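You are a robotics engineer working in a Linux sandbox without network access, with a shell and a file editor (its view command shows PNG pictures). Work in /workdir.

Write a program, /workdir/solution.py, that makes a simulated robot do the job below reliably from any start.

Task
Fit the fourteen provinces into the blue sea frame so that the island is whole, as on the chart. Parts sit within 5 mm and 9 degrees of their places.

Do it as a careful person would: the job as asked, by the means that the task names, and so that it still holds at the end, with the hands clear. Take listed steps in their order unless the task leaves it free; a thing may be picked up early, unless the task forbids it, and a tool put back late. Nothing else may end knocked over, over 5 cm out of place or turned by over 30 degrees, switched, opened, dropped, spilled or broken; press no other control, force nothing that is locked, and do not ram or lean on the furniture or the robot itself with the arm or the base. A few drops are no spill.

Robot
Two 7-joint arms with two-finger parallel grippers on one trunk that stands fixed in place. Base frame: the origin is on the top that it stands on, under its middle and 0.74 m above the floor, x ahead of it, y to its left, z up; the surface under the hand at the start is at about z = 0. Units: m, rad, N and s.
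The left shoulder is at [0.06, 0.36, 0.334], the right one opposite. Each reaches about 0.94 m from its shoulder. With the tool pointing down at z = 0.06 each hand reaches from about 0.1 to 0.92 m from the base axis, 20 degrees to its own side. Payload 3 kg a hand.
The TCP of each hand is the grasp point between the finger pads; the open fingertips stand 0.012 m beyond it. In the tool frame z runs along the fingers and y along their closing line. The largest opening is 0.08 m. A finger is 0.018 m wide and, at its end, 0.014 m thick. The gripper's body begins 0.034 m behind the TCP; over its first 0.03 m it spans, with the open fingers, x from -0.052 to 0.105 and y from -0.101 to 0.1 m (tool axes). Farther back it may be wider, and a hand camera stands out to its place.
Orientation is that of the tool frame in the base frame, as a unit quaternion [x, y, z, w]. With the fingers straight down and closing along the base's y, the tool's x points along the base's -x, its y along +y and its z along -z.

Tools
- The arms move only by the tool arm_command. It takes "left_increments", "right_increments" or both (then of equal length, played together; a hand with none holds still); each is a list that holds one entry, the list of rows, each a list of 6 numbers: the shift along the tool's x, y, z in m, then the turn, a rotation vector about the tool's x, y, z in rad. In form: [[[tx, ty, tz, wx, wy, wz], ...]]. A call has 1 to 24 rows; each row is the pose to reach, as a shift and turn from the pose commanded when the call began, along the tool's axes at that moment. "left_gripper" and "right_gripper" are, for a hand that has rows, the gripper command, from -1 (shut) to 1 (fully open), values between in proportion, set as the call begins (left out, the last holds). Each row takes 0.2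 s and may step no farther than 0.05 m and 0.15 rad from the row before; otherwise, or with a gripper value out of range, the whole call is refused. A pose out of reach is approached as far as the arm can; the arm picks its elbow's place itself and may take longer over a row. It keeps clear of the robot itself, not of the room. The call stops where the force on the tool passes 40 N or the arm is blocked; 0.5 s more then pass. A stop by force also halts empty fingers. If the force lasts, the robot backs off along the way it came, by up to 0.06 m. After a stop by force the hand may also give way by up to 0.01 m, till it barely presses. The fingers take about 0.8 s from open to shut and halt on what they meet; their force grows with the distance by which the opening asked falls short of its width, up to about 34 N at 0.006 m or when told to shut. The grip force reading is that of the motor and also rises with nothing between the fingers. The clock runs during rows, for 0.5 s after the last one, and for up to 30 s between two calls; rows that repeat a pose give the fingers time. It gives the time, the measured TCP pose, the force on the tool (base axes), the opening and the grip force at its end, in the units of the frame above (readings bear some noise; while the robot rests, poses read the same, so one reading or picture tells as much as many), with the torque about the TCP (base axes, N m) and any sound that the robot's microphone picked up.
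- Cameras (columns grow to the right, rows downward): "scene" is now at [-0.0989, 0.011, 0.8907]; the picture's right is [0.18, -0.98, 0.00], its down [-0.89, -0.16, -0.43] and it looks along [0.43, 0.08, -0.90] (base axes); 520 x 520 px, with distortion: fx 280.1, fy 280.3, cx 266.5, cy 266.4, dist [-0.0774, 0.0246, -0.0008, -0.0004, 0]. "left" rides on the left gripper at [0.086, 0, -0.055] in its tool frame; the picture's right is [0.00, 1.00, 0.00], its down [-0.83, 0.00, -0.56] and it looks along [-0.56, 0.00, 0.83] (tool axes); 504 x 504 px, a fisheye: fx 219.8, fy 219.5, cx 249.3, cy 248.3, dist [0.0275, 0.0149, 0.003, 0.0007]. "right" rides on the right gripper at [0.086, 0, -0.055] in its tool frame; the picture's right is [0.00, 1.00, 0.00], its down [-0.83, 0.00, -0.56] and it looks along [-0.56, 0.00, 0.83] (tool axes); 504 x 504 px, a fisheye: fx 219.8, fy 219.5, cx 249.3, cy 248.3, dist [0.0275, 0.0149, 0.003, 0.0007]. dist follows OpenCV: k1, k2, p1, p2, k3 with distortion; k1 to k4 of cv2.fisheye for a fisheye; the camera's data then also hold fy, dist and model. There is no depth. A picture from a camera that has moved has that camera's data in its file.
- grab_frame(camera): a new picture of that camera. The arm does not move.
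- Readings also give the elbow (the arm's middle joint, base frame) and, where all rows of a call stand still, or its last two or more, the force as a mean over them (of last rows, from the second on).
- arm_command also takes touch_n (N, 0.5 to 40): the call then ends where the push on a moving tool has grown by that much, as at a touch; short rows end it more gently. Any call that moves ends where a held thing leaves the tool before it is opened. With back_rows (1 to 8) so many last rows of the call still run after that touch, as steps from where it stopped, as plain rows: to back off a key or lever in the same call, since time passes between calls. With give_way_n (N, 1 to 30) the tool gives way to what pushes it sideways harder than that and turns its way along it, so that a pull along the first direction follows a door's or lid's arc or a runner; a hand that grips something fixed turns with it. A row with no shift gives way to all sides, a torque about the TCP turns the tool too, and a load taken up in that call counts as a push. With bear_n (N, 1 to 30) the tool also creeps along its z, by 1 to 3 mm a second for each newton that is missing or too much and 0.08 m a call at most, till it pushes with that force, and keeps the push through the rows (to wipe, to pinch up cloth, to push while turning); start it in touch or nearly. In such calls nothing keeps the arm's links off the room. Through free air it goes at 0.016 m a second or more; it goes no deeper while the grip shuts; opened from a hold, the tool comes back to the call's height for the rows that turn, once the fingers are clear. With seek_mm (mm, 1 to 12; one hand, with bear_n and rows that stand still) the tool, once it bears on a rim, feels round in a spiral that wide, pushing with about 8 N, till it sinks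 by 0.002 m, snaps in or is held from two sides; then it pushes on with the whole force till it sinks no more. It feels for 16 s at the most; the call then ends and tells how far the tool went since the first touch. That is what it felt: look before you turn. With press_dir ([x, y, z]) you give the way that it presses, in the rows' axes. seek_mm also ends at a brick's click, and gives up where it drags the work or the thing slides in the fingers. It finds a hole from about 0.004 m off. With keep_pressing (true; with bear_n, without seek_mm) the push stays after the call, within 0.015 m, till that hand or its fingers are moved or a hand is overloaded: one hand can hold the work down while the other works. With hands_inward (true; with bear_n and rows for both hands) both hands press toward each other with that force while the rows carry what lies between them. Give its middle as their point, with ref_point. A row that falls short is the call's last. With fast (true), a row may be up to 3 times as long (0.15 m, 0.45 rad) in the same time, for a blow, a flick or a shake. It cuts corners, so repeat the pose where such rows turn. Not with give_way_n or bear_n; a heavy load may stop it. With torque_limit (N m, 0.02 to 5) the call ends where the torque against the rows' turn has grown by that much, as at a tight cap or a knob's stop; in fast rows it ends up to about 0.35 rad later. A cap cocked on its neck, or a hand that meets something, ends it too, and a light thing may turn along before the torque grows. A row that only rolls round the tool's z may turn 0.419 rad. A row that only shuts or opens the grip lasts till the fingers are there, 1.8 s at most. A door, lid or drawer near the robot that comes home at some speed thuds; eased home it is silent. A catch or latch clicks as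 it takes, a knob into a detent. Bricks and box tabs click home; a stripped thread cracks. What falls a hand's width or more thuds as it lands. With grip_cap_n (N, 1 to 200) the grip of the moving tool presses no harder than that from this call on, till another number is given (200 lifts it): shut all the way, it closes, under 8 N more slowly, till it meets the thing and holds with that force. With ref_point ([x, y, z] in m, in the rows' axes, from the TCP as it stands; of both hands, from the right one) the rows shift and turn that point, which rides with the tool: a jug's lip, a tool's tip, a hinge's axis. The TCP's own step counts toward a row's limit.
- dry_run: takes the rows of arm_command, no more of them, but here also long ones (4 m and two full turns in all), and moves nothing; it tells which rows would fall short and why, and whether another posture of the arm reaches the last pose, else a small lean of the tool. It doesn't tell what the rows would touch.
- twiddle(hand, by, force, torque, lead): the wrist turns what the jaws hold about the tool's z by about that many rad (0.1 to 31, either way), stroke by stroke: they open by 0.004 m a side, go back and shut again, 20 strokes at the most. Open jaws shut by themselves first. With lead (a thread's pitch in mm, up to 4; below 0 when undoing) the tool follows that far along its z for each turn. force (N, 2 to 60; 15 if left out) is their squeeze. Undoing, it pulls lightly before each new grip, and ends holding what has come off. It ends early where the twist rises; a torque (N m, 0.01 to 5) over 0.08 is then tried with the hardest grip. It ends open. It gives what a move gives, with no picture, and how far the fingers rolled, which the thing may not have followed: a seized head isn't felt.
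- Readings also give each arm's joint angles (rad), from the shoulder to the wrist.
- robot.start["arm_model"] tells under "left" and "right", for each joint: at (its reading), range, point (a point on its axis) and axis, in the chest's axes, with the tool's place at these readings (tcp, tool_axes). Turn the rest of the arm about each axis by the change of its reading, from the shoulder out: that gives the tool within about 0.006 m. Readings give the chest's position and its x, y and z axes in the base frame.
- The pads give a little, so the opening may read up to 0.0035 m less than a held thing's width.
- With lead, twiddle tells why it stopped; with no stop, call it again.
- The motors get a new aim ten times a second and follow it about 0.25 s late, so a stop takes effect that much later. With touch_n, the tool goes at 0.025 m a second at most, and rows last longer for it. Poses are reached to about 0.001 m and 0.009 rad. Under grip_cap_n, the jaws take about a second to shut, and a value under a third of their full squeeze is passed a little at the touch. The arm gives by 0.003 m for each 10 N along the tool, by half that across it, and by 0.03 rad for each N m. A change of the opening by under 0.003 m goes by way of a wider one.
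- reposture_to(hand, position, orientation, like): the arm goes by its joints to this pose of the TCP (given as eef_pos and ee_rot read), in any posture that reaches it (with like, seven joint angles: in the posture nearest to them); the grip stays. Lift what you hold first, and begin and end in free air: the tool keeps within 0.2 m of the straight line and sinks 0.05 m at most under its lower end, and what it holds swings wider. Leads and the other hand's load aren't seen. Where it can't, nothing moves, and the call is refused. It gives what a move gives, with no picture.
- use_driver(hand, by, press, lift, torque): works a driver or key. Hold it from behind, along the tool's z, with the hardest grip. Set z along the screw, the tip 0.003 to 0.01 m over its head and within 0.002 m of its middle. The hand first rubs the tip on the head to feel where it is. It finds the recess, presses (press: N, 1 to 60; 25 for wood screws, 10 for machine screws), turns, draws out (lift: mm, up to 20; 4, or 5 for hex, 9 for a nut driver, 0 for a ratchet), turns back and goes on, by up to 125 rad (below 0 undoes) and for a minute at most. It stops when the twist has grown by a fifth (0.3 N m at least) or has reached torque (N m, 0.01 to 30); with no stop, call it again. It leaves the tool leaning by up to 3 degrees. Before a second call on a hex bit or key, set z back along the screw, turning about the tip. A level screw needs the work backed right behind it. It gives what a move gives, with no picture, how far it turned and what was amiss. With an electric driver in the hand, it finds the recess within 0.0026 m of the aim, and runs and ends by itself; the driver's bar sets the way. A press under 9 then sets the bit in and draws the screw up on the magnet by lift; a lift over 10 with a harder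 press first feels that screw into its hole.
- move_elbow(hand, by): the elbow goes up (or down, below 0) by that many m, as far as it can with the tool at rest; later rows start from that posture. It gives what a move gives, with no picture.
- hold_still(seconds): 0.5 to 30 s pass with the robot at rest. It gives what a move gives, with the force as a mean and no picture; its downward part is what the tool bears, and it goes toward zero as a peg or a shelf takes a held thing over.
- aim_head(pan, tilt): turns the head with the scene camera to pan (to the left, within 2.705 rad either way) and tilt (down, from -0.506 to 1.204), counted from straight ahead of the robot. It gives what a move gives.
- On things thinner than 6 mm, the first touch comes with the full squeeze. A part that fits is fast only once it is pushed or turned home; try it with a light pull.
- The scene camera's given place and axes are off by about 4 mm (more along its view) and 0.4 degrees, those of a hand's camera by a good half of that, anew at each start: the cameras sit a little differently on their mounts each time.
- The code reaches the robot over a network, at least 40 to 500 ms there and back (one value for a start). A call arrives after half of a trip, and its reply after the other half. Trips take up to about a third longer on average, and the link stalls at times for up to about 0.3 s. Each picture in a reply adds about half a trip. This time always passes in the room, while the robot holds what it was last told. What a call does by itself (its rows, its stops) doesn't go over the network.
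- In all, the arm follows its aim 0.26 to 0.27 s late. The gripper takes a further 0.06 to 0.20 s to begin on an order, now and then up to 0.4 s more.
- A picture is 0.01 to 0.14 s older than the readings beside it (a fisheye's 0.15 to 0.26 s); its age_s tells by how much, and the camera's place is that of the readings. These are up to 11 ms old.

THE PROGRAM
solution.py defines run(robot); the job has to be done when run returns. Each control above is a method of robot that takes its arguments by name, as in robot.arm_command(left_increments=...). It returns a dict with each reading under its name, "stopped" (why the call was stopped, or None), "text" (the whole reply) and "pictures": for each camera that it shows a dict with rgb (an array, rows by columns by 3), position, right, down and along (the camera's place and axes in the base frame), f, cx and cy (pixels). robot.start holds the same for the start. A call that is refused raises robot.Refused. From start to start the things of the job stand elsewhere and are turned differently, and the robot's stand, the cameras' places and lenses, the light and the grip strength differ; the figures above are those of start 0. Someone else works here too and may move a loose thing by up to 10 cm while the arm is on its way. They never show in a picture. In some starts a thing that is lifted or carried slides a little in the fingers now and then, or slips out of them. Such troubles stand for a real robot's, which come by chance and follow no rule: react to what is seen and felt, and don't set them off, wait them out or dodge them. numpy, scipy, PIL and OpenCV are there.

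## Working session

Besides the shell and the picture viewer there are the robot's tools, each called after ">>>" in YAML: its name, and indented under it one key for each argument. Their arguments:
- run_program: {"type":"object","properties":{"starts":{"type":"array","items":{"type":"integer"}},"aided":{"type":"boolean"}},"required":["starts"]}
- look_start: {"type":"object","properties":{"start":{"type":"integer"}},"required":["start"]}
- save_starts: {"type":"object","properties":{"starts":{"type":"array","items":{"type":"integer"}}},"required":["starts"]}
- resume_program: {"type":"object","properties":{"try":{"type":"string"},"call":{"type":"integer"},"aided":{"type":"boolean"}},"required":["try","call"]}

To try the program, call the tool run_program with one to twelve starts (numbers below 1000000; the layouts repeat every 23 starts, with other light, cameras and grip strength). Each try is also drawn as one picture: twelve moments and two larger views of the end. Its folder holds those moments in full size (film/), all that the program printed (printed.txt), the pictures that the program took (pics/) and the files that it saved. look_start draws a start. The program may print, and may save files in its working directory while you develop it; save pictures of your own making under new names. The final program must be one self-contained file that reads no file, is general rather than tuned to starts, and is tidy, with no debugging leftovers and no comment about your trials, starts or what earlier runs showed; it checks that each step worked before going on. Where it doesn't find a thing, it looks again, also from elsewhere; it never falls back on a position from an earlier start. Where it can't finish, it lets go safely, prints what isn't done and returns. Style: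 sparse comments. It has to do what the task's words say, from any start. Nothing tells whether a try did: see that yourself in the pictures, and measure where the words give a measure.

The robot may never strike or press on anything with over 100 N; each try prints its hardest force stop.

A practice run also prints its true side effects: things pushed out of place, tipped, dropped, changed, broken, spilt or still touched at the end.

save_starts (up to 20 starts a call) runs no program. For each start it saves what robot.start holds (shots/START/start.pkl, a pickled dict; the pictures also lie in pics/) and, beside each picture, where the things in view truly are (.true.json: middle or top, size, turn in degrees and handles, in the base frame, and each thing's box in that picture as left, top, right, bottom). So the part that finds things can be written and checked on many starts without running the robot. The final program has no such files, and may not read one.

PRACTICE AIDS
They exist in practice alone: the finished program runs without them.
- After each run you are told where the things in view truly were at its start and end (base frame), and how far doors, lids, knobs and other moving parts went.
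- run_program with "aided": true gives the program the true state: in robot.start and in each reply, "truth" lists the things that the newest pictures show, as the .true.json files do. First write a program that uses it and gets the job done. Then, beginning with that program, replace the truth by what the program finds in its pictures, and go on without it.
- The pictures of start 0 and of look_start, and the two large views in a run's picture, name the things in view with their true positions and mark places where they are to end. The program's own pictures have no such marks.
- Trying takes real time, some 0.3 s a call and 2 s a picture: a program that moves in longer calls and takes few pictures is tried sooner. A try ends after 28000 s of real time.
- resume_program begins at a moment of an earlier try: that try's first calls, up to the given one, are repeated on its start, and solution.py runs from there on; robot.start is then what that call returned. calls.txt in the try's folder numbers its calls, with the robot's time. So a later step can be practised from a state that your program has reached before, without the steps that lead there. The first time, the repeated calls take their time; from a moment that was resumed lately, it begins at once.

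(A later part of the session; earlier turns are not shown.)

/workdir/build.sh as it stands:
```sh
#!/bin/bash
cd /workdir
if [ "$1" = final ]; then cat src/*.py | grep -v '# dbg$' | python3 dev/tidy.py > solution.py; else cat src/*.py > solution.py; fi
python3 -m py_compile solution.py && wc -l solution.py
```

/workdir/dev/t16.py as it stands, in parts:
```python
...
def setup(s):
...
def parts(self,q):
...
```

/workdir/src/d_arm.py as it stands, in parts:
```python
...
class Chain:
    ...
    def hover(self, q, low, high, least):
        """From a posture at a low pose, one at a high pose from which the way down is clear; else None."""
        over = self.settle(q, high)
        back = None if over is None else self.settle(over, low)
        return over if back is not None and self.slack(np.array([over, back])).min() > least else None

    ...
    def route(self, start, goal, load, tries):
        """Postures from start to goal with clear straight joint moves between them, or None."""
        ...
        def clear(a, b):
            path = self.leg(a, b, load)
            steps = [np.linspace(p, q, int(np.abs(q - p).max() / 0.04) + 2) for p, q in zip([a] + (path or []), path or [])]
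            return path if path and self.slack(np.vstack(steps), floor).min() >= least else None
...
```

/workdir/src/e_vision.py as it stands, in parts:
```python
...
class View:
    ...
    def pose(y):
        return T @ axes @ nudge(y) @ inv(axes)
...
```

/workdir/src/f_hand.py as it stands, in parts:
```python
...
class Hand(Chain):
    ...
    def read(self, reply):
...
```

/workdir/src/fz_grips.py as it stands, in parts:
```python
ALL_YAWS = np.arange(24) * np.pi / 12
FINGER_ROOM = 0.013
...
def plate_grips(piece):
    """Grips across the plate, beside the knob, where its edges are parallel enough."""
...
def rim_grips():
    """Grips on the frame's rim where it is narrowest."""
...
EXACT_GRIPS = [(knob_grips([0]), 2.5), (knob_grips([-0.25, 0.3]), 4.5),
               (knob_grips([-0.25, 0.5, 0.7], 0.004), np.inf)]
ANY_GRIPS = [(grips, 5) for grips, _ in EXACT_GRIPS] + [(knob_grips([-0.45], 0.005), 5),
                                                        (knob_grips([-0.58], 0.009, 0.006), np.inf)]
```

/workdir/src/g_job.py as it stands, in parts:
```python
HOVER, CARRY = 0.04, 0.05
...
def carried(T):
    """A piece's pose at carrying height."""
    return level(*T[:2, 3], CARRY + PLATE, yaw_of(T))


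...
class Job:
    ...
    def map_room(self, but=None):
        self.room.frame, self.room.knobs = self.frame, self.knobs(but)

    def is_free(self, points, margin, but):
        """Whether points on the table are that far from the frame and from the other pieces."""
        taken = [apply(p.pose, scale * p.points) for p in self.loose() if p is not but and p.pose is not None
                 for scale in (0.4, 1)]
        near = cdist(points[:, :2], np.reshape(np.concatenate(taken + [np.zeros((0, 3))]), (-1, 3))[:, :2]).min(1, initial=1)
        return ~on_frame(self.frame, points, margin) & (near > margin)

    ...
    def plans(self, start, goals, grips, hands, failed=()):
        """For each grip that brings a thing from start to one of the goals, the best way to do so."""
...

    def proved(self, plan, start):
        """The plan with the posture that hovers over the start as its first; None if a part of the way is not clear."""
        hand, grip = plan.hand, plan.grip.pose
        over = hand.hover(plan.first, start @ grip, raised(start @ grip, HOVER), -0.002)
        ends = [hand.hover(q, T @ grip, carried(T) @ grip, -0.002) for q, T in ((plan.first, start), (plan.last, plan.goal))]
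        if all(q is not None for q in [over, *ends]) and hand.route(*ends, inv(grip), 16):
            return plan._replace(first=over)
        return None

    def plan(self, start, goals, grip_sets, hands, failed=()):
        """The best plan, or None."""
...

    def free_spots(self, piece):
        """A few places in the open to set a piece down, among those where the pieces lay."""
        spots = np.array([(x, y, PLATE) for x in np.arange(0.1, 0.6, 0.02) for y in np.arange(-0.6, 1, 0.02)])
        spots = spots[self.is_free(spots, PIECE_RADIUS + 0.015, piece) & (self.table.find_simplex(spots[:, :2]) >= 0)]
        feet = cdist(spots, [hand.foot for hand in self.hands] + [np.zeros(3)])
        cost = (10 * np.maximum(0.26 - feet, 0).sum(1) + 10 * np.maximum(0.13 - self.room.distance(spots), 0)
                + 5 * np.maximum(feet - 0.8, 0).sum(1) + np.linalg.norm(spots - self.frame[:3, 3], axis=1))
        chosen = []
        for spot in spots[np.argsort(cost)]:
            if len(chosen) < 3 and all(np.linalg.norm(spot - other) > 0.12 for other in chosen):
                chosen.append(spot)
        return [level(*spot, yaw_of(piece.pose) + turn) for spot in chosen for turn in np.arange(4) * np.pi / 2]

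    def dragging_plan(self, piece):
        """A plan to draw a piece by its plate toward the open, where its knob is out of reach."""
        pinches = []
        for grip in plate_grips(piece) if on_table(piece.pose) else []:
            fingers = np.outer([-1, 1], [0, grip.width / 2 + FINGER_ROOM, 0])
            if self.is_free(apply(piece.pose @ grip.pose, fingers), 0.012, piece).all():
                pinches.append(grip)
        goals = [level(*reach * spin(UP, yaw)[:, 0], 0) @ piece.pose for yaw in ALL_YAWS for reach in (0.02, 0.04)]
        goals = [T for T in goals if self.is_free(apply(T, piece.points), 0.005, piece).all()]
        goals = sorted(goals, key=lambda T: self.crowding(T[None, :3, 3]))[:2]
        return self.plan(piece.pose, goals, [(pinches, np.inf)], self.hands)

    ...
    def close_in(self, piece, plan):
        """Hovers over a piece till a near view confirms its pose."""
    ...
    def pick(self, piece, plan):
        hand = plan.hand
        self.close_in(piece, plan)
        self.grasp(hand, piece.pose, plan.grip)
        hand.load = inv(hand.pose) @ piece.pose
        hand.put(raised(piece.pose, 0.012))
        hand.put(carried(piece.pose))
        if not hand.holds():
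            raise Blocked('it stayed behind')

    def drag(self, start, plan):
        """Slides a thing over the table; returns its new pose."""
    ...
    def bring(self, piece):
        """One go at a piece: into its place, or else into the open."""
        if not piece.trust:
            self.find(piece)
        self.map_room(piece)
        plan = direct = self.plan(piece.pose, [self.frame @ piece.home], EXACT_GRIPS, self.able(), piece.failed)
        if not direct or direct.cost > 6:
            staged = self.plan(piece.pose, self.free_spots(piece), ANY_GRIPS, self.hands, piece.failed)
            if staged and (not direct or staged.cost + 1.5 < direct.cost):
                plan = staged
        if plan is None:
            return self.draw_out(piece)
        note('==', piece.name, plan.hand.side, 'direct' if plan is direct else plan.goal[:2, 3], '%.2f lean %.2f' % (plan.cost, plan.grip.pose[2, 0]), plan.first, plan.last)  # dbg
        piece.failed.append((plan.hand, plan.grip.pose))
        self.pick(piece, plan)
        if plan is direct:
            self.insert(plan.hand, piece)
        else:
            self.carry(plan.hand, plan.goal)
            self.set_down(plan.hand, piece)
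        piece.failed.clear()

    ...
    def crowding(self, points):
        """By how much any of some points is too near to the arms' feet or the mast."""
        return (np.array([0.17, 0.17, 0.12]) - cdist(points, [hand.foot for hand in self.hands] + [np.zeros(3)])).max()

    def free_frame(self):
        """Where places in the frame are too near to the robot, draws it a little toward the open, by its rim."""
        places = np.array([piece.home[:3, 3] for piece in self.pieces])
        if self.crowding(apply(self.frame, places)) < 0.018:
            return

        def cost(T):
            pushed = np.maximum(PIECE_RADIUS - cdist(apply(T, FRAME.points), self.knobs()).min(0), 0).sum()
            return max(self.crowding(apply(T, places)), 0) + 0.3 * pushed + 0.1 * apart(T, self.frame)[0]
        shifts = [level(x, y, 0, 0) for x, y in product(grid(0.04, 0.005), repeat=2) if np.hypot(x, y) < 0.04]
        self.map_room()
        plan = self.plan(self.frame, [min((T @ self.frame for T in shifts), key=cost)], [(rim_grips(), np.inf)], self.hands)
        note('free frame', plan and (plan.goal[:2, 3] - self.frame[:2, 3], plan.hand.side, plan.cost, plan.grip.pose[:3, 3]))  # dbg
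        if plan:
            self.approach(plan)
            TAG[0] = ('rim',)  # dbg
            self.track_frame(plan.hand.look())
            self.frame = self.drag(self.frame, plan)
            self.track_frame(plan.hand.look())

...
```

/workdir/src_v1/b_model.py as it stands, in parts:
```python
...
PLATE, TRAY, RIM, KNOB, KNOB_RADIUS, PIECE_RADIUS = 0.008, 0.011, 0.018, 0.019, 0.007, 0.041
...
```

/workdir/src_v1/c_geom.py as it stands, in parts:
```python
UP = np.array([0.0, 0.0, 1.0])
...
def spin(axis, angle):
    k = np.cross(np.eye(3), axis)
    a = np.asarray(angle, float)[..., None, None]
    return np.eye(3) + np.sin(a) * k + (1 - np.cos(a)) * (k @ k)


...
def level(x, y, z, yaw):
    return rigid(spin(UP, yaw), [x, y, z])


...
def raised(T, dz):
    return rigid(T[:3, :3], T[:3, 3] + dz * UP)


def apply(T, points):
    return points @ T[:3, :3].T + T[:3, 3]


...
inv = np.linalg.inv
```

```bash
cd /workdir && cat src/e_vision.py src/ez_tray.py
```

```text
def solve(residuals, spread, rounds=4):
    """Robust least squares on errors in pixels; each unknown is drawn toward zero within its spread."""
    spread = np.asarray(spread, float)
    x, free = np.zeros(len(spread)), np.flatnonzero(spread)
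    for _ in range(rounds):
        r = residuals(x)
        J = np.array([(residuals(x + 1e-6 * e) - r) / 1e-6 for e in np.eye(len(x))[free]])
        w, pull = 1 / (0.3 ** 2 + r ** 2), 1 / spread[free] ** 2
        x[free] -= np.linalg.solve(J * w @ J.T + np.diag(pull), J @ (w * r) + pull * x[free])
    return x


def corners(tenths):
    return np.reshape(tenths, (-1, 2)) / 1e4


def grid(half, step):
    count = int(round(half / step))
    return np.arange(-count, count + 1) * step


def mask_of(polygons, xs, ys):
    image = np.zeros((len(ys), len(xs)), np.uint8)
    cv2.fillPoly(image, [np.round(16 * (p - [xs[0], ys[0]]) / (xs[1] - xs[0])).astype(np.int32) for p in polygons],
                 1, shift=4)
    return image


class Shape:
    """A flat painted face; the paint lies to the left of its outlines."""

    def __init__(self, colour, outlines, step, band):
        self.colour, self.outlines, self.step = COLOURS.index(colour), outlines, step
        points, tangents = [], []
        for outline in outlines:
            for a, b in zip(outline, np.roll(outline, -1, 0)):
                count = max(1, int(np.linalg.norm(b - a) / step) - 1)
                points += [(a + b) / 2 + unit(b - a) * step * (k - (count - 1) / 2) for k in range(count)]
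                tangents += [unit(b - a)] * count
        self.points, self.tangents = (np.c_[v, np.zeros(len(v))] for v in (points, tangents))
        self.river = np.zeros(len(points), bool)
        self.half = np.ceil((np.abs(np.vstack(outlines)).max(0) + band) / step) * step
        fine = mask_of(outlines, *(grid(h, step / 4) for h in self.half))
        inside, outside = (cv2.distanceTransform(m, cv2.DIST_L2, 5)[::4, ::4] * step / 4 for m in (fine, 1 - fine))
        inside, outside = ((d > 0) & (d < band) for d in (inside, outside))
        self.template = np.float32(inside / inside.sum() - outside / outside.sum()) / 2


class Piece(Shape):
    """Its pose is that of the foot of its knob, on the painted face; home and seat are in the frame's axes."""

    def __init__(self, name, knob, outline):
        super().__init__(name.split()[-1], [corners(outline) - corners(knob)], 0.0012, 0.0045)
        self.name, self.home = name, level(*corners(knob)[0], TRAY + PLATE - RIM, 0)
        self.pose, self.trust, self.seat, self.failed = None, 0, None, []
        # A river that runs along an edge counts as paint.
        self.river = (name == 'inland red') & (self.points[:, 1] < 0.3 * self.points[:, 0] - 0.008)


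SEA = [FRAME_HALF * [[-1, -1], [1, -1], [1, 1], [-1, 1]], corners(COAST)]
FRAME = Shape('sea', SEA, 0.004, 0.012)
CHART = Shape('sea', [outline * CHART_SCALE for outline in SEA], 0.006, 0.018)
CHART_FACE = rigid(spin([1, 0, 0], CHART_LEAN), [0, 0, 0]) @ level(0, CHART_MIDDLE, 0, 0)


class View:
    """A picture of a hand's camera."""

    def __init__(self, picture, gap, tool):
        self.given = rigid(np.array([picture['right'], picture['down'], picture['along']]).T, picture['position'])
        self.focal, self.centre = np.array([picture['f'], picture['fy']]), np.array([picture['cx'], picture['cy']])
        self.bend, self.tool = np.r_[np.array(picture['dist'])[::-1], 1], tool
        self.correct(np.zeros(9))
        rgb = np.float32(picture['rgb'])
        # The pictures' colour is less sharp than their brightness; edges are true only where both are alike.
        grey = cv2.cvtColor(rgb, cv2.COLOR_RGB2GRAY)
        self.rgb = rgb + (cv2.GaussianBlur(grey, (0, 0), 1.0) - grey)[..., None]
        self.clear = self.unhidden(gap)
        tint = np.log(np.maximum(self.rgb, 0) + 4)
        tint = tint[..., ::2] - tint[..., 1:2]
        wood = np.array([0.3, -0.48])
        for width in (0.25, 0.15, 0.1):
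            like = self.clear & (np.linalg.norm(tint - wood, axis=-1) < width)
            if like.any():
                wood = np.median(tint[like], 0)
        self.wood = unit(np.exp([wood[0], 0, wood[1]]))
        self.labels = cdist((tint - wood).reshape(-1, 2), list(TINTS.values())).argmin(1).reshape(grey.shape)

    def correct(self, errors):
        """Allows for the errors of the mount (six), of the focal length and of the picture's centre."""
        self.errors, self.pose = errors, self.given @ nudge(errors[:6])
        self.eye = self.pose[:3, 3]
        return self

    def project(self, points):
        x, y, z = np.moveaxis((points - self.eye) @ self.pose[:3, :3], -1, 0)
        r = np.hypot(x, y) + 1e-9
        angle = np.minimum(np.arctan2(r, z), 1.6)
        scale = angle * np.polyval(self.bend, angle ** 2) / r * (1 + self.errors[6])
        return np.stack([x * scale, y * scale], -1) * self.focal + self.centre + self.errors[7:]

    def unhidden(self, gap):
        """Where neither the lens's rim nor the hand is in the way."""
        height, width = self.rgb.shape[:2]
        y, x = np.mgrid[:height, :width] - self.centre[::-1, None, None]
        clear = np.uint8((np.hypot(x, y) < 0.485 * width) & (y < 142 - 0.0007 * x ** 2))
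        for side in (1, -1):
            for half, inner, outer, ends in ((0.0105, -0.001, 0.0155, (0.013, -0.011)),
                                             (0.013, 0.004, 0.031, (-0.009, -0.04))):
                box = [(a, side * (gap / 2 + b), c) for a in (-half, half) for b in (inner, outer) for c in ends]
                cv2.fillConvexPoly(clear, cv2.convexHull(np.int32(self.project(apply(self.tool, np.array(box))))), 0)
        return cv2.erode(clear, np.ones((5, 5), np.uint8)) > 0

    def sample(self, image, px):
        return cv2.remap(np.float32(image), np.float32(px), None, cv2.INTER_LINEAR)

    def match(self, shape, planes, span):
        """The best fit of a shape's colour among poses, each shifted by up to span in its plane, and its score."""
        paint = np.float32(np.where(self.labels == shape.colour, 1, -1) * self.clear)
        xs, ys = (grid(h + s, shape.step) for h, s in zip(shape.half, np.broadcast_to(span, 2)))
        flat = np.stack(np.meshgrid(xs, ys, [0.0]), -1)[:, :, 0]
        found, best = None, -1
        for T in planes:
            scores = cv2.matchTemplate(self.sample(paint, self.project(apply(T, flat))), shape.template, cv2.TM_CCORR)
            _, score, _, (i, j) = cv2.minMaxLoc(scores)
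            if score > best:
                found, best = T @ level(xs[i] + shape.half[0], ys[j] + shape.half[1], 0, 0), score
        return found, best

    def edges(self, shape, T, reach):
        """Where the paint ends near the outline: its points, their pixels and normals, and how many are in sight."""
        px = self.project(apply(T, shape.points))
        along = unit(self.project(apply(T, shape.points + 1e-4 * shape.tangents)) - px)
        out = along[:, ::-1] * [-1, 1]
        seen = self.sample(self.clear, px[None])[0] > 0.99
        if isinstance(shape, Piece):
            ray = apply(inv(T), self.eye) - shape.points
            for height in np.linspace(0, KNOB, 5):
                seen &= np.linalg.norm((shape.points + ray * height / ray[:, 2:])[:, :2], axis=1) > KNOB_RADIUS + 0.002
        steps = grid(reach + 4, 0.5)
        line = px[:, None] + out[:, None] * steps[:, None]
        tinge = sum(self.sample(self.rgb, line + k * along[:, None]) for k in (-1, 0, 1)) / 3
        tinge -= (tinge @ self.wood)[..., None] * self.wood
        red, blue = list(TINTS.values())[shape.colour]
        paint = self.wood * np.exp([red, 0, blue])
        amount = tinge @ unit(paint - (paint @ self.wood) * self.wood)
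        amount[shape.river] = np.linalg.norm(tinge[shape.river], axis=-1)
        at = np.argmax((amount[:, :-6] - amount[:, 6:])[:, 5:-5], 1) + 8
        near = np.arange(len(px))[:, None], at[:, None] + np.arange(-7, 8)
        high, low = amount[near][:, :3].mean(1), amount[near][:, -3:].mean(1)
        shift = 0.5 * ((amount[near][:, 3:-3] - low[:, None]) / np.maximum(high - low, 1e-6)[:, None] - 0.5).sum(1)
        good = seen & (np.abs(low) < 0.55 * high) & (high - low > 6) & (np.abs(shift) < 0.8)
        return shape.points[good], (px + out * (steps[at] + shift)[:, None])[good], out[good], seen.sum()

    def misfit(self, T, edges):
        return dot(self.project(apply(T, edges[0])) - edges[1], edges[2])

    def level_by(self, shape, T):
        """Corrects the camera's height and tilt by a level shape of known height near T; returns that shape's pose."""
        axes = level(*apply(inv(T), self.eye), 0)
        seen = fit([self], shape, T, [0.01, 0.01, 0.0007, 0.002, 0.002, 0.2], axes, (3, 2))[0]
        D = inv(T @ axes) @ seen @ axes
        T = T @ axes @ level(*D[:2, 3], 0, yaw_of(D)) @ inv(axes)
        self.pose = T @ inv(seen) @ self.pose
        self.eye = self.pose[:3, 3]
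        return T

    def spots(self, colour, height):
        """The middles of the patches of a colour that have about a piece's size, if they lie at that height."""
        xs = grid(min(1.5 * (self.eye[2] - height) + 0.1, 0.5), 0.003)
        flat = np.stack(np.meshgrid(xs + self.eye[0], xs + self.eye[1], [height]), -1)[:, :, 0]
        paint = self.sample((self.labels == colour) & self.clear, self.project(flat)) > 0.5
        _, _, stats, middles = cv2.connectedComponentsWithStats(cv2.dilate(np.uint8(paint), np.ones((2, 2), np.uint8)))
        return [flat[0, 0] + 0.003 * np.r_[m - 0.5, 0] for m, s in zip(middles, stats) if 100 < s[4] < 800]


FLAT, LOOSE = np.array([0.01, 0.01, 0, 0, 0, 0.2]), np.array([0.005, 0.005, 0.003, 0.1, 0.1, 0.1])


def fit(views, shape, T, spread=FLAT, axes=np.eye(4), reaches=(5, 3, 2)):
    """Refines a pose on the outline; also gives the share of the outline in sight that agrees with it."""
    def pose(y):
        return T @ axes @ nudge(y) @ inv(axes)
    x = np.zeros(6)
    for reach in reaches:
        found = [view.edges(shape, pose(x), reach) for view in views]

        def misfits(y):
            return np.concatenate([view.misfit(pose(y), edges) for view, edges in zip(views, found)])
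        x = solve(misfits, spread, 5)
    return pose(x), np.sum(np.abs(misfits(x)) < 0.6) / max(sum(edges[3] for edges in found), 40)


def turned(T, half, step):
    return [T @ level(0, 0, 0, angle) for angle in grid(half, step)]


def find_frame(view):
    T, score = view.match(FRAME, turned(level(*view.eye[:2], RIM, 0), np.pi, 0.15), 0.35)
    T, score = view.match(FRAME, turned(T, 0.12, 0.03), 0.02)
    return fit([view], FRAME, T)[0] if score > 0.6 else None


def find_chart(view):
    planes = [level(x, view.eye[1], 0, -np.pi / 2) @ CHART_FACE for x in np.arange(0.35, 0.75, 0.02)]
    T, score = view.match(CHART, planes, (0.4, 0))
    for scale in (1, 0.4):
        planes = [foot @ level(0, y, 0, 0) @ CHART_FACE for foot in turned(T @ inv(CHART_FACE), 0.12 * scale, 0.03 * scale)
                  for y in grid(0.012 * scale, 0.004 * scale)]
        T, score = view.match(CHART, planes, (0.018, 0))
    return T @ inv(CHART_FACE), score


def find_aslant(view, piece, T):
    """The pose of a piece near T that may lie on top of others, its score and its share."""
    ray, slopes = (view.eye - T[:3, 3]) / (view.eye[2] - T[2, 3]), np.arange(8) * np.pi / 4
    tilts = [np.eye(3)] + [spin([np.cos(a), np.sin(a), 0], tilt) for a in slopes for tilt in (0.2, 0.45)]
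    planes = [rigid(tilt @ spin(UP, yaw_of(T) + turn), T[:3, 3] + ray * (height - T[2, 3]))
              for height in PLATE + np.arange(4) * 0.009 for tilt in tilts for turn in grid(0.1, 0.1)]
    T, score = view.match(piece, planes, 0.015)
    T, share = fit([view], piece, T, LOOSE)
    return T, score, share


def recognise(view, kinds, spot):
    """Which of some pieces lies at a spot: the piece, its pose and the trust in both, 0 if it is none of them."""
    results = []
    for piece in kinds:
        T, score = view.match(piece, turned(level(*spot, 0), np.pi, 0.12), 0.012)
        results.append((score, piece, T))
    score, piece, T = max(results, key=lambda result: result[0])
    T, share = fit([view], piece, T)
    return piece, T, score * share if share > 0.65 and score > 0.42 else 0


def calibrate(views, T):
    """The errors of a camera, and the frame's pose, from several views of the frame."""
    x = np.zeros(15 + 6 * len(views))
    spread = [0.003] * 3 + [0.008] * 3 + [0.003, 0.5, 0.5, *FLAT] + ([3e-5] * 3 + [2e-4] * 3) * len(views)

    def corrected(y):
        return [view.correct(y[:9] + np.r_[own, 0, 0, 0]) for view, own in zip(views, y[15:].reshape(-1, 6))]
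    for reach in (8, 4, 2):
        found = [view.edges(FRAME, T @ nudge(x[9:15]), reach) for view in corrected(x)]
        x = solve(lambda y: np.concatenate([view.misfit(T @ nudge(y[9:15]), edges)
                                            for view, edges in zip(corrected(y), found)]), spread, 5)
    return x[:9], T @ nudge(x[9:15])


# In mm: the gap between painted faces as drawn, and where the wood touches; a turn counts at ARM from the knob.
DRAWN, TOUCHING, ARM = 1.6, 0.8, 30


class Tray:
    """The gaps between the provinces, and to the coast, as linear functions of their shifts from home."""

    def __init__(self, pieces):
        self.pieces = pieces
        knobs = [1000 * piece.home[:2, 3] for piece in pieces] + [np.zeros(2)]
        outlines = [1000 * piece.outlines[0] + knob for piece, knob in zip(pieces, knobs)] + [1000 * SEA[1]]
        gaps, rates = [], []
        for i, j in permutations(range(len(outlines)), 2):
            edge = np.roll(outlines[j], -1, 0) - outlines[j]
            reach = outlines[i][:, None] - outlines[j]
            along = np.clip(dot(reach, edge) / dot(edge, edge), 0, 1)
            across = reach - along[..., None] * edge
            gap = np.linalg.norm(across, axis=-1)
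            facing = (along > 0) & (along < 1) | (gap == gap.min(1, keepdims=True))
            for corner, side in zip(*np.nonzero(facing & (gap < 4))):
                rate, (nx, ny) = np.zeros((len(outlines), 3)), unit(across[corner, side])
                for k, sign in ((i, 1), (j, -1)):
                    x, y = (outlines[i][corner] - knobs[k]) / ARM
                    rate[k] = sign * np.array([nx, ny, x * ny - y * nx])
                gaps.append(gap[corner, side] if gap[corner, side] > 2 else DRAWN)
                rates.append(rate[:-1])
        self.gaps, self.rates = np.array(gaps), np.array(rates)

    def way_in(self, piece):
        """Where in the frame a piece goes down most freely, and where it then leaves most room for those to come."""
        waiting = sorted((k for k, p in enumerate(self.pieces) if p.seat is None), key=lambda k: self.pieces[k] is not piece)
        gaps = self.gaps.copy()
        for k, other in enumerate(self.pieces):
            if other.seat is not None:
                D = inv(other.home) @ other.seat
                gaps += self.rates[:, k] @ [1000 * D[0, 3], 1000 * D[1, 3], ARM * yaw_of(D)]
        open_ = self.rates[:, waiting].any((1, 2))
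        gaps, rates = gaps[open_], self.rates[open_][:, waiting]
        involved = rates.any(2)
        later = (involved & (np.cumsum(involved[:, ::-1], 1)[:, ::-1] == 1))[..., None]
        resting, entering = (np.hstack(pair).reshape(len(gaps), -1)
                             for pair in ((rates, 0 * rates), (rates * ~later, rates * later)))

        def cost(x):
            seats, entries = np.split(x, 2)
            risk = np.exp((TOUCHING - gaps - entering @ x) / 0.5)
            squeeze = np.maximum(TOUCHING - 0.2 - gaps - resting @ x, 0)
            pull = np.r_[0.03 * seats, 0.004 * entries]
            return (risk.sum() + 20 * squeeze @ squeeze + pull @ x,
                    -risk @ entering / 0.5 - 40 * squeeze @ resting + 2 * pull)
        limits = np.r_[[2.2, 2.2, 1.2] * len(waiting), [4.5, 4.5, 1.5] * len(waiting)]
        x = minimize(cost, 0 * limits, jac=True, bounds=np.c_[-limits, limits]).x
        self.play = (gaps + entering @ x)[later[:, 0, 0]].min() - TOUCHING  # dbg
        return [piece.home @ level(dx / 1000, dy / 1000, 0, turn / ARM) for dx, dy, turn in x.reshape(2, -1, 3)[::-1, 0]]
```

```bash
cd /workdir && cat dev/t15.py dev/t16.py dev/rep.py dev/chk.py; ls runs dev
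```

```text
exec(open('/workdir/dev/t16.py').read().rsplit('if __name__',1)[0])
for s in map(int,sys.argv[1:]):
    job=setup(s)
    for h in job.hands: h.calibrated=True
    if s==11: job.frame=level(.160,.163,RIM,np.pi)
    out=[];t=time.time()
    for p in job.pieces:
        if p.pose is None: p.seat=p.home; continue
        job.map_room(p)
        d=job.plan(p.pose,[job.frame@p.home],EXACT_GRIPS,job.hands)
        o='%s%.1f/%.1f'%(d.hand.side[0],d.cost,d.grip.pose[2,0]) if d else 'NONE'
        if not d or d.cost>6:
            g=job.plan(p.pose,job.free_spots(p),ANY_GRIPS,job.hands); dr=job.dragging_plan(p)
            o+='[%s r=%.3f %s drag %s]'%(p.name,min(np.linalg.norm(p.pose[:2,3]-h.foot[:2]) for h in job.hands),'%s%.1f/%.2f %s'%(g.hand.side[0],g.cost,g.grip.pose[2,0],g.goal[:2,3]) if g else 'NOSTAGE',dr and '%.1f'%dr.cost)
            if g:
                d2=job.plan(g.goal,[job.frame@p.home],EXACT_GRIPS,job.hands); o+='->%.1f'%d2.cost if d2 else '->NONE'
        out.append(o); p.seat=p.home
    print(s,'%.0fs'%(time.time()-t),' '.join(out),flush=True)
exec(open('/workdir/dev/t13.py').read().split("if __name__")[0])
class R: pass
def setup(s):
    r=R(); r.start=pickle.load(open(f'shots/{s}/start.pkl','rb')); job=Job(r); CLOCK[:]=job.hands
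    F,C,P=layout(s)
    if C is None: C=level(0.54,F[1,3],0,-np.pi/2)
    job.frame=F; job.room.chart=C; job.room.wall=C[0,3]+CHART_DEPTH+CHART_HALF_WIDTH*abs(C[0,0])
    for p in job.pieces: p.pose=P.get(p.name); p.trust=1
    things=np.vstack([job.knobs()[:,:2],apply(F,np.c_[SEA[0],np.zeros(4)])[:,:2]]); job.table=Delaunay(things)
    job.room.span=things[:,1].min()-.15,things[:,1].max()+.15; job.room.wall=max(job.room.wall,things[:,0].max()+PIECE_RADIUS)
    for h in job.hands: h.q=PARK.copy(); h.mind(PARK)
    return job
def parts(self,q):
    q=q[None]
    balls, r = self.balls(q), self.radius
    far, wrist, trunk, body = self.link >= 3, self.link >= 5, self.link <= 2, (self.link >= 5) & (self.link < 8)
    a, b = balls[:, wrist], balls[:, trunk]
    own=(cdist(a[0],b[0])-r[trunk]).min(1)-r[wrist]
    rest = (cdist(balls[:, far].reshape(-1, 3), self.others[:, :3]) - self.others[:, 3]).min(1)-r[far]
    height = balls[..., 2] - r
    near = cdist(balls[:, body].reshape(-1, 3), self.room.knobs).min(1)-r[body]
    return 'own %.4f (link %d) rest %.3f floor %.4f knob %.4f lim %.3f'%(own.min(),self.link[wrist][own.argmin()],rest.min(),height[:,body].min(),near.min(),np.minimum(q - self.low, self.high - q).min())
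if __name__=='__main__':
  for s,n in ((6,'northern green'),(11,'northern green'),(17,'southern orange')):
    job=setup(s); p=[p for p in job.pieces if p.name==n][0]
    for o in job.pieces[:job.pieces.index(p)]: o.seat=o.home
    job.room.knobs=job.knobs(p)
    print(s,n,p.pose[:2,3])
    sets={'knob%.2f/%.3f'%(l,o):knob_grips([l],o) for l,o in((-.25,.004),(-.35,.005),(-.45,.005),(-.45,.008),(-.55,.008),(.7,.004),(.9,.006),(1.1,.006))}; sets['plate']=plate_grips(p)
    for k,gs in sets.items():
        best=(-9,)
        for h in job.hands:
            poses=np.array([p.pose@g.pose for g in gs]); q=h.postures(poses[:,:3,:3],poses[:,:3,3],SWINGS).reshape(-1,7); q=q[~np.isnan(q[:,0])]
            if len(q):
                sl=h.slack(q); i=sl.argmax()
                if sl[i]>best[0]: best=(sl[i],h.side,q[i],parts(h,q[i]))
        print('  ',k,len(gs),*best)
# summary of a debug run: events and, for aided runs, the end state against the truth
exec(open('/workdir/dev/lib.py').read())
import re
def things(e):
    t=e.get('truth') or []
    return t['things'] if isinstance(t,dict) else t
def true_pose3(x):
    c=[p for p in PIECES if p.name.split()[-1]==x['name'].split()[0]]
    return true_pose(x)
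def state(e):
    T=things(e); f=[x for x in T if 'sea frame' in x['name']]
    F=level(*f[0]['centre'][:2],RIM,np.radians(f[0]['yaw'])) if f else None
    return F,{p.name:(P,x) for (p,P),x in ((true_pose(x),x) for x in T if 'province piece' in x['name'])}
if __name__=='__main__':
  for d in sys.argv[1:]:
    txt=open(d+'/printed.txt').read().split('\n')
    print('#####',d)
    ins=[int(l.split('IN after')[1].split()[0]) for l in txt if 'IN after' in l]
    print('retries',ins)
    for l in txt:
        if re.search('BLOCKED|STOP|SOUND|REFUSED|OTHER|stray|Not done|Stopped|Trace|Error|free frame|set down|blocked|calibrated',l) or ('==' in l and 'direct' not in l): print(l[:230])
    if os.path.exists(d+'/log.pkl'):
        L=pickle.load(open(d+'/log.pkl','rb')); F,P=None,{}
        for e in L[-2:]:
            f,p=state(e); F=f if f is not None else F; P.update(p)
        if F is not None:
            D={p.name:inv(F@p.home)@P[p.name][0] for p in PIECES if p.name in P}
            print('end: %d seen, worst %.1f mm %.1f deg, z %.1f..%.1f'%(len(D),max(np.hypot(*v[:2,3]) for v in D.values())*1e3,np.degrees(max(abs(yaw_of(v)) for v in D.values())),min(v[2,3] for v in D.values())*1e3,max(v[2,3] for v in D.values())*1e3),'clock',L[-1]['clock'])
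# usage: chk.py "fx fy fyaw; x y yaw; ..." (14 pieces in the order of the truth list; mm, degrees)
exec(open('/workdir/dev/lib.py').read())
ORDER=['north-west yellow','northern green','north-east pink','western orange','western purple','inland red','inland teal','inland yellow','eastern green','south-west pink','southern orange','southern red','eastern purple','south-east teal']
for arg in sys.argv[1:]:
    rows=[list(map(float,r.split())) for r in arg.split(';')]
    F=level(rows[0][0]/1e3,rows[0][1]/1e3,0,np.radians(rows[0][2])); got=[];want=[]
    for n,r in zip(ORDER,rows[1:]):
        p=[p for p in PIECES if p.name==n][0]; o=p.outlines[0]; mid=(o.max(0)+o.min(0))/2
        want.append(apply(F@p.home,np.r_[mid,0])[:2]*1e3); got.append(r[:2])
    d=(np.array(got)-want)@F[:2,:2]
    print('worst %.1f mm'%np.linalg.norm(d,axis=1).max(),' '.join('%.1f,%.1f'%tuple(v) for v in d))
dev:
armexp.py
cal0.npy
chart_mosaic.npy
chk.py
coast0.npy
e1.py
e2.py
exp3.py
exp4.py
exp5.py
exp5b.py
exp6.py
feas.py
frame.pkl
frame_mosaic.npy
geo.py
jig.pkl
kin.py
lay.py
lib.py
m0.png
m1.png
mb.py
mb1.py
mb2.py
mb3.py
mb4.py
mb5.py
mb6.py
mb7.py
mkmodel.py
model.pkl
mont.py
pieces.pkl
rep.py
t1.py
t10.py
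t11.py
t12.py
t13.py
t14.py
t15.py
t16.py
t17.py
t18.py
t19.py
t2.py
t20.py
t21.py
t3.py
t4.py
t5.py
t6.py
t7.py
t8.py
t9.py
truth.py
v1.py

runs:
003_start11
004_start0
005_start0
006_start0
007_start14
008_start14
009_start0
010_start0
011_start0
012_start0
013_start11
014_start11
014_start17
014_start6
```

```bash
cd /workdir && cat > dev/t22.py <<'E'
exec(open('/workdir/dev/t16.py').read().rsplit('if __name__',1)[0])
job=setup(11)
for h in job.hands: h.calibrated=True
job.frame=level(.160,.163,RIM,np.pi)
print([(p.name,None if p.pose is None else p.pose[:2,3]) for p in job.pieces])
p=[p for p in job.pieces if p.name=='northern green'][0]
for o in job.pieces[:job.pieces.index(p)]: o.seat=o.home
job.map_room(p)
def why(plan,start):
    hand, grip = plan.hand, plan.grip.pose
    over = hand.hover(plan.first, start @ grip, raised(start @ grip, HOVER), -0.002)
    ends = [hand.hover(q, T @ grip, carried(T) @ grip, -0.002) for q, T in ((plan.first, start), (plan.last, plan.goal))]
    r=None
    if all(q is not None for q in ends): r=[bool(hand.route(*ends,inv(grip),n)) for n in (16,100)]
    return over is not None,[q is not None for q in ends],r
spots=job.free_spots(p); print([s[:2,3] for s in spots[::4]])
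for grips,_ in ANY_GRIPS:
    pl=sorted(job.plans(p.pose,spots,grips,job.hands),key=lambda p:p.cost)
    print(len(pl))
    for q in pl[:6]: print('  ',q.cost,q.first,q.last,why(q,p.pose),parts(q.hand,q.first))
piece=p
pg=plate_grips(p); print('plate',len(pg))
pinches=[]
for grip in pg:
    fingers = np.outer([-1, 1], [0, grip.width / 2 + FINGER_ROOM, 0])
    if job.is_free(apply(piece.pose @ grip.pose, fingers), 0.012, piece).all(): pinches.append(grip)
print(len(pinches))
goals = [level(*reach * spin(UP, yaw)[:, 0], 0) @ piece.pose for yaw in ALL_YAWS for reach in (0.02, 0.04)]
goals = [T for T in goals if job.is_free(apply(T, piece.points), 0.005, piece).all()]
print(len(goals))
goals = sorted(goals, key=lambda T: job.crowding(T[None, :3, 3]))[:2]
print([g[:2,3] for g in goals])
pl=sorted(job.plans(p.pose,goals,pinches,job.hands),key=lambda p:p.cost)
for q in pl[:6]: print('  ',q.cost,q.first,q.last,why(q,p.pose),parts(q.hand,q.first))
E
./build.sh; python3 dev/t22.py
```

```text
1410 solution.py
[('south-east teal', array([0.3962, 0.1811])), ('eastern purple', array([0.4572, 0.0849])), ('eastern green', array([ 0.2505, -0.0442])), ('southern red', array([0.5636, 0.6161])), ('north-east pink', array([ 0.4558, -0.0259])), ('inland yellow', array([0.3642, 0.0957])), ('inland teal', array([0.2174, 0.5061])), ('northern green', array([0.097 , 0.4751])), ('north-west yellow', array([0.3363, 0.4567])), ('inland red', array([0.5813, 0.7107])), ('southern orange', None), ('western purple', array([0.4009, 0.6593])), ('western orange', array([ 0.353 , -0.0968])), ('south-west pink', array([0.4769, 0.4225]))]
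[array([0.26, 0.  ]), array([0.36, 0.16]), array([0.32, 0.32])]
0
0
0
46
   8.762847618775467 [-1.0717  0.5573 -0.2905  2.6709 -2.8031 -0.4075 -0.3893] [ 0.1004  0.235   0.0558  2.7947 -0.1092  0.563  -3.14  ] (True, [True, True], [False, False]) own 0.0356 (link 7) rest 0.418 floor 0.0274 knob 0.1396 lim 0.034
   8.895099329715714 [-1.0946  0.5721 -0.4533  2.7191 -2.5105 -0.4383 -0.6121] [-0.2584  0.2501  0.3351  2.7965 -0.0836  0.5593 -2.975 ] (True, [False, True], None) own 0.0346 (link 7) rest 0.421 floor 0.0273 knob 0.1487 lim 0.113
   8.916168706544662 [-1.0717  0.5573 -0.2905  2.6709 -2.8031 -0.4075 -0.3893] [ 0.2623  0.3861  0.2544  2.5044  0.0253  0.6991 -2.9066] (True, [True, True], [False, False]) own 0.0356 (link 7) rest 0.418 floor 0.0274 knob 0.1396 lim 0.034
   8.94122947901103 [-0.7595  0.5872 -0.497   2.689  -2.6783 -0.4165 -0.6678] [ 0.1428  0.2319  0.0439  2.8016 -0.2947  0.5561 -3.1916] (True, [True, True], [False, False]) own 0.0345 (link 7) rest 0.415 floor 0.0273 knob 0.1378 lim 0.135
   8.95452619905373 [-1.2029  0.5487  0.3055  2.7157  2.5912 -0.4079  0.4425] [-0.4074  0.2334  0.4249  2.859   0.543   0.4452 -2.8686] (True, [True, True], [False, True]) own 0.0340 (link 7) rest 0.408 floor 0.0274 knob 0.1462 lim 0.143
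   9.019279890682789 [-1.0946  0.5721 -0.4533  2.7191 -2.5105 -0.4383 -0.6121] [-0.4609  0.5792  0.8295  2.5195 -0.4074  0.6948 -2.3918] (True, [False, True], None) own 0.0346 (link 7) rest 0.421 floor 0.0273 knob 0.1487 lim 0.113
16
   11.310070151449839 [-0.8627  0.6162  0.0928  2.6306  2.7401 -0.4997  0.164 ] [-0.7519  0.3367  0.661   2.756   0.0694  0.6455 -2.7479] (False, [False, True], None) own 0.0321 (link 7) rest 0.394 floor 0.0170 knob 0.1315 lim 0.051
   11.314641851614011 [-0.8627  0.6162  0.0928  2.6306  2.7401 -0.4997  0.164 ] [-0.549   0.5673  0.8304  2.5707 -0.0002  0.5897 -2.3323] (False, [False, True], None) own 0.0321 (link 7) rest 0.394 floor 0.0170 knob 0.1315 lim 0.051
   11.388671930069677 [-1.4096  0.6301 -0.2538  2.6233 -2.6559 -0.5402 -0.3255] [-1.2605  1.2062  0.9338  2.6847 -2.1778  0.3998  0.2734] (False, [False, True], None) own 0.0341 (link 8) rest 0.429 floor 0.0169 knob 0.1677 lim 0.011
   11.432876359095962 [-1.4096  0.6301 -0.2538  2.6233 -2.6559 -0.5402 -0.3255] [-1.0449  0.5052  0.9113  2.7017 -0.4278  0.7681 -2.5519] (False, [False, True], None) own 0.0341 (link 8) rest 0.429 floor 0.0169 knob 0.1677 lim 0.011
   11.450410519373534 [-0.8627  0.6162  0.0928  2.6306  2.7401 -0.4997  0.164 ] [ 0.7838  0.3939  0.1286  2.4897  1.0327  0.6222 -2.675 ] (False, [False, True], None) own 0.0321 (link 7) rest 0.394 floor 0.0170 knob 0.1315 lim 0.051
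   11.498450941688912 [-1.4096  0.6301 -0.2538  2.6233 -2.6559 -0.5402 -0.3255] [-0.5543  0.632   0.8591  2.4922 -0.2353  0.7377 -2.3421] (False, [False, True], None) own 0.0341 (link 8) rest 0.429 floor 0.0169 knob 0.1677 lim 0.011
plate 36
36
48
[array([0.1074, 0.5137]), array([0.1171, 0.5097])]
   10.88182749617198 [-1.062   0.6268 -0.4795  2.6518 -2.466  -0.4817 -0.6409] [-0.3576  0.2993 -0.7406  2.9696  0.8454  0.5354 -3.5434] (False, [False, False], None) own 0.0536 (link 8) rest 0.430 floor 0.0185 knob 0.1499 lim 0.069
   11.035707915670166 [-1.062   0.6268 -0.4795  2.6518 -2.466  -0.4817 -0.6409] [-0.437   0.2644 -0.6438  2.98    0.8062  0.506  -3.4825] (False, [False, False], None) own 0.0536 (link 8) rest 0.430 floor 0.0185 knob 0.1499 lim 0.069
   11.480342032421412 [-1.0842  0.6171 -0.4571  2.6668 -2.4795 -0.4621 -0.6297] [-0.3834  0.2827 -0.71    2.9868  0.841   0.5161 -3.5347] (True, [False, False], None) own 0.0478 (link 8) rest 0.429 floor 0.0185 knob 0.1481 lim 0.089
   11.696266981236999 [-0.785   0.6211 -0.4681  2.6498 -2.6743 -0.4182 -0.6629] [-0.7454  0.6586 -0.4804  2.532  -2.6827 -0.5134 -0.6126] (True, [True, False], None) own 0.0437 (link 7) rest 0.422 floor 0.0185 knob 0.1327 lim 0.133
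   11.736534659867717 [-1.8394  0.6326  0.5287  2.6598  2.633  -0.4179  0.7572] [-1.8769  0.691   0.6115  2.5533  2.6001 -0.5138  0.8162] (True, [True, False], None) own 0.0417 (link 8) rest 0.412 floor 0.0186 knob 0.1476 lim 0.133
   11.77612167598577 [-1.8394  0.6326  0.5287  2.6598  2.633  -0.4179  0.7572] [-1.8782  0.6812  0.5724  2.5436  2.6261 -0.5162  0.7512] (True, [True, False], None) own 0.0417 (link 8) rest 0.412 floor 0.0186 knob 0.1476 lim 0.133
```

```bash
cd /workdir && grep -n "seen southern orange\|== southern orange\|== northern green\|set down" runs/014_start11/printed.txt | head -20
python3 - <<'E'
import re
p='/workdir/src/g_job.py'; s=open(p).read()
a=s.index("    def proved(self, plan, start):"); b=s.index("    def free_spots(self, piece):")
s=s[:a]+'''    def proved(self, plan, start, sliding):
        """The plan with the posture that hovers over the start as its first; None if a part of the way is not clear."""
        hand, grip = plan.hand, plan.grip.pose

        def follow(q, A, B):
            return None if q is None else hand.hover(q, A @ grip, B @ grip, -0.002)
        over = follow(plan.first, start, raised(start, HOVER))
        if sliding:
            ends = [follow(follow(plan.first, start, plan.goal), plan.goal, raised(plan.goal, HOVER))]
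        else:
            ends = [follow(plan.first, start, carried(start)), follow(plan.last, plan.goal, carried(plan.goal))]
        if all(q is not None for q in [over, *ends]) and (sliding or hand.route(*ends, inv(grip), 16)):
            return plan._replace(first=over)
        return None

    def plan(self, start, goals, grip_sets, hands, failed=(), sliding=False):
        """The best plan, or None."""
        best = None
        for grips, good in grip_sets:
            plans = sorted(self.plans(start, goals, grips, hands, failed), key=lambda plan: plan.cost)
            for plan in plans[:200 if sliding else 16]:
                if best and plan.cost > best.cost:
                    break
                best = self.proved(plan, start, sliding) or best
            if best and best.cost < good:
                break
        return best

'''+s[b:]
s=s.replace('''        """A plan to draw a piece by its plate toward the open, where its knob is out of reach."""''','''        """A plan to draw a piece a little toward the open, by its knob or else by its plate."""''')
s=s.replace('''        goals = [level(*reach * spin(UP, yaw)[:, 0], 0) @ piece.pose for yaw in ALL_YAWS for reach in (0.02, 0.04)]
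        goals = [T for T in goals if self.is_free(apply(T, piece.points), 0.005, piece).all()]
        goals = sorted(goals, key=lambda T: self.crowding(T[None, :3, 3]))[:2]
        return self.plan(piece.pose, goals, [(pinches, np.inf)], self.hands)
''','''        for reach in (0.04, 0.025, 0.012):
            goals = [level(*reach * spin(UP, yaw)[:, 0], 0) @ piece.pose for yaw in ALL_YAWS]
            goals = sorted(goals, key=lambda T: self.crowding(T[None, :3, 3]))[:8]
            goals = [T for T in goals if self.is_free(apply(T, piece.points), 0.005, piece).all()][:2]
            plan = self.plan(piece.pose, goals, ANY_GRIPS + [(pinches, np.inf)], self.hands, piece.failed, sliding=True)
            if plan:
                return plan
        return None
''')
s=s.replace('''        plan = self.plan(self.frame, [min((T @ self.frame for T in shifts), key=cost)], [(rim_grips(), np.inf)], self.hands)
''','''        goal = min((T @ self.frame for T in shifts), key=cost)
        plan = self.plan(self.frame, [goal], [(rim_grips(), np.inf)], self.hands, sliding=True)
''')
open(p,'w').write(s)
E
cat src/fz_grips.py | tail -6
```

```text
19:   24   seen southern orange [0.083 0.558] -116 0.48
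77:  278   set down [0.563 0.616 0.008]
83:  326   set down [0.562 0.617 0.008]
88:  352   set down [0.562 0.618 0.008]
94:  392   set down [0.562 0.618 0.007]
98:  425   set down [ 0.26  -0.     0.007]
165:  613 == northern green left [0.32 0.32] 9.38 lean -0.34 width 0.050 [-0.964  0.413 -0.576  2.754 -2.59  -0.456 -0.51 ]
168:  664   set down [0.32  0.32  0.009]
169:  667 == northern green right direct 2.54 lean 0.00 width 0.014 [ 1.037  0.916  0.219  1.399 -0.227  0.851  0.008]
220:  825 == southern orange left direct 4.47 lean 0.64 width 0.014 [-0.245  0.134 -0.969  2.892 -0.184  0.838 -0.219]
244:  909   set down [0.402 0.66  0.008]
249:  944   set down [0.402 0.661 0.007]
254:  984   set down [0.402 0.661 0.008]
259: 1029   set down [0.401 0.661 0.008]
264: 1070   set down [0.401 0.661 0.008]
# Each set is tried unless an earlier one has given a plan below its cost.
EXACT_GRIPS = [(knob_grips([0]), 2.5), (knob_grips([-0.25, 0.3]), 4.5),
               (knob_grips([-0.25, 0.5, 0.7], 0.004), np.inf)]
ANY_GRIPS = [(grips, 5) for grips, _ in EXACT_GRIPS] + [(knob_grips([-0.45], 0.005), 5),
                                                        (knob_grips([-0.58], 0.009, 0.006), np.inf)]
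```

```bash
cd /workdir && python3 - <<'E'
p='/workdir/src/g_job.py'; s=open(p).read()
s=s.replace('''        self.close_in(piece, plan)
        piece.pose = self.drag(piece.pose, plan)
''','''        piece.failed.append((plan.hand, plan.grip.pose))
        self.close_in(piece, plan)
        piece.pose = self.drag(piece.pose, plan)
''')
open(p,'w').write(s)
E
./build.sh; cat > dev/t22.py <<'E'
exec(open('/workdir/dev/t16.py').read().rsplit('if __name__',1)[0])
for s,n in ((11,'northern green'),(17,'southern orange'),(6,'northern green')):
    job=setup(s)
    for h in job.hands: h.calibrated=True
    if s==11:
        job.frame=level(.160,.163,RIM,np.pi); job.pieces[10].pose=level(.083,.558,PLATE,np.radians(-116))
    p=[p for p in job.pieces if p.name==n][0]
    for o in job.pieces[:job.pieces.index(p)]: o.seat=o.home
    job.map_room(p)
    for k in range(4):
        t=time.time()
        d=job.plan(p.pose,[job.frame@p.home],EXACT_GRIPS,job.hands); t1=time.time()
        g=job.plan(p.pose,job.free_spots(p),ANY_GRIPS,job.hands); t2=time.time()
        dr=job.dragging_plan(p); t3=time.time()
        print(s,p.pose[:2,3],d and d.cost,g and (g.cost,g.grip.pose[2,0],g.first),dr and (dr.cost,dr.grip.pose[2,0],dr.grip.width,dr.goal[:2,3],dr.first),'%.1f %.1f %.1f'%(t1-t,t2-t1,t3-t2))
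        if d or not dr: break
        p.pose=dr.goal
E
python3 dev/t22.py
```

```text
1423 solution.py
11 [0.097  0.4751] None (np.float64(9.13965957068764), np.float64(-0.43496553411123023), array([-1.3332,  0.4087,  0.4133,  2.7579,  2.6832, -0.5056,  0.3288])) (np.float64(11.512832670462533), np.float64(-0.43496553411123023), np.float64(0.04988191741852389), array([0.1317, 0.4951]), array([-1.9793,  0.5207,  0.6611,  2.686 ,  2.7291, -0.5188,  0.6642])) 0.3 13.3 1.1
11 [0.1317 0.4951] 6.04183724714928 (np.float64(4.063061884741531), np.float64(0.644217687237691), array([-0.8963,  0.0135, -0.1725,  2.9861, -0.0163,  0.8422, -0.0072])) (np.float64(3.4635130291141287), np.float64(0.644217687237691), 0.014, array([0.1517, 0.5297]), array([-0.8963,  0.0135, -0.1725,  2.9861, -0.0163,  0.8422, -0.0072])) 4.8 8.2 1.2
17 [0.0615 0.2414] None (np.float64(8.701371930536567), np.float64(-0.5480239367918736), array([ 0.1859,  1.4873,  1.2698,  2.2051, -2.1905,  0.9063,  1.013 ])) (np.float64(8.237924191612148), np.float64(-0.5480239367918736), 0.014, array([0.0719, 0.2028]), array([ 0.1859,  1.4873,  1.2698,  2.2051, -2.1905,  0.9063,  1.013 ])) 0.5 1.8 0.9
17 [0.0719 0.2028] 4.36182115900689 (np.float64(3.4732280751907334), np.float64(0.0), array([ 1.0869,  0.5563,  0.435 ,  2.1412, -0.4538,  0.5324, -0.2861])) (np.float64(4.94083501401604), np.float64(0.0), 0.014, array([0.0822, 0.1642]), array([ 0.5676,  0.8671,  0.9791,  2.0776, -1.0544,  0.815 ,  0.0666])) 1.0 0.5 0.2
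6 [0.118  0.2381] None (np.float64(5.53714383099369), np.float64(-0.43496553411123023), array([ 0.6296,  0.7577,  0.7495,  2.1152, -0.1217,  0.354 , -1.3158])) (np.float64(6.122344341578202), np.float64(-0.43496553411123023), 0.014, array([0.138 , 0.2034]), array([ 1.1417,  0.5789,  0.2881,  2.0773,  0.6656,  0.4486, -1.8578])) 0.5 1.4 1.0
6 [0.138  0.2034] 1.8385460329250125 (np.float64(1.7592372488664623), np.float64(0.0), array([ 1.4332,  0.5118,  0.0001,  2.1379, -0.0001,  0.4919, -0.1549])) (np.float64(1.439516438940404), np.float64(0.0), 0.014, array([0.158 , 0.1688]), array([ 1.4332,  0.5118,  0.0001,  2.1379, -0.0001,  0.4919, -0.1549])) 0.2 0.7 0.2
```

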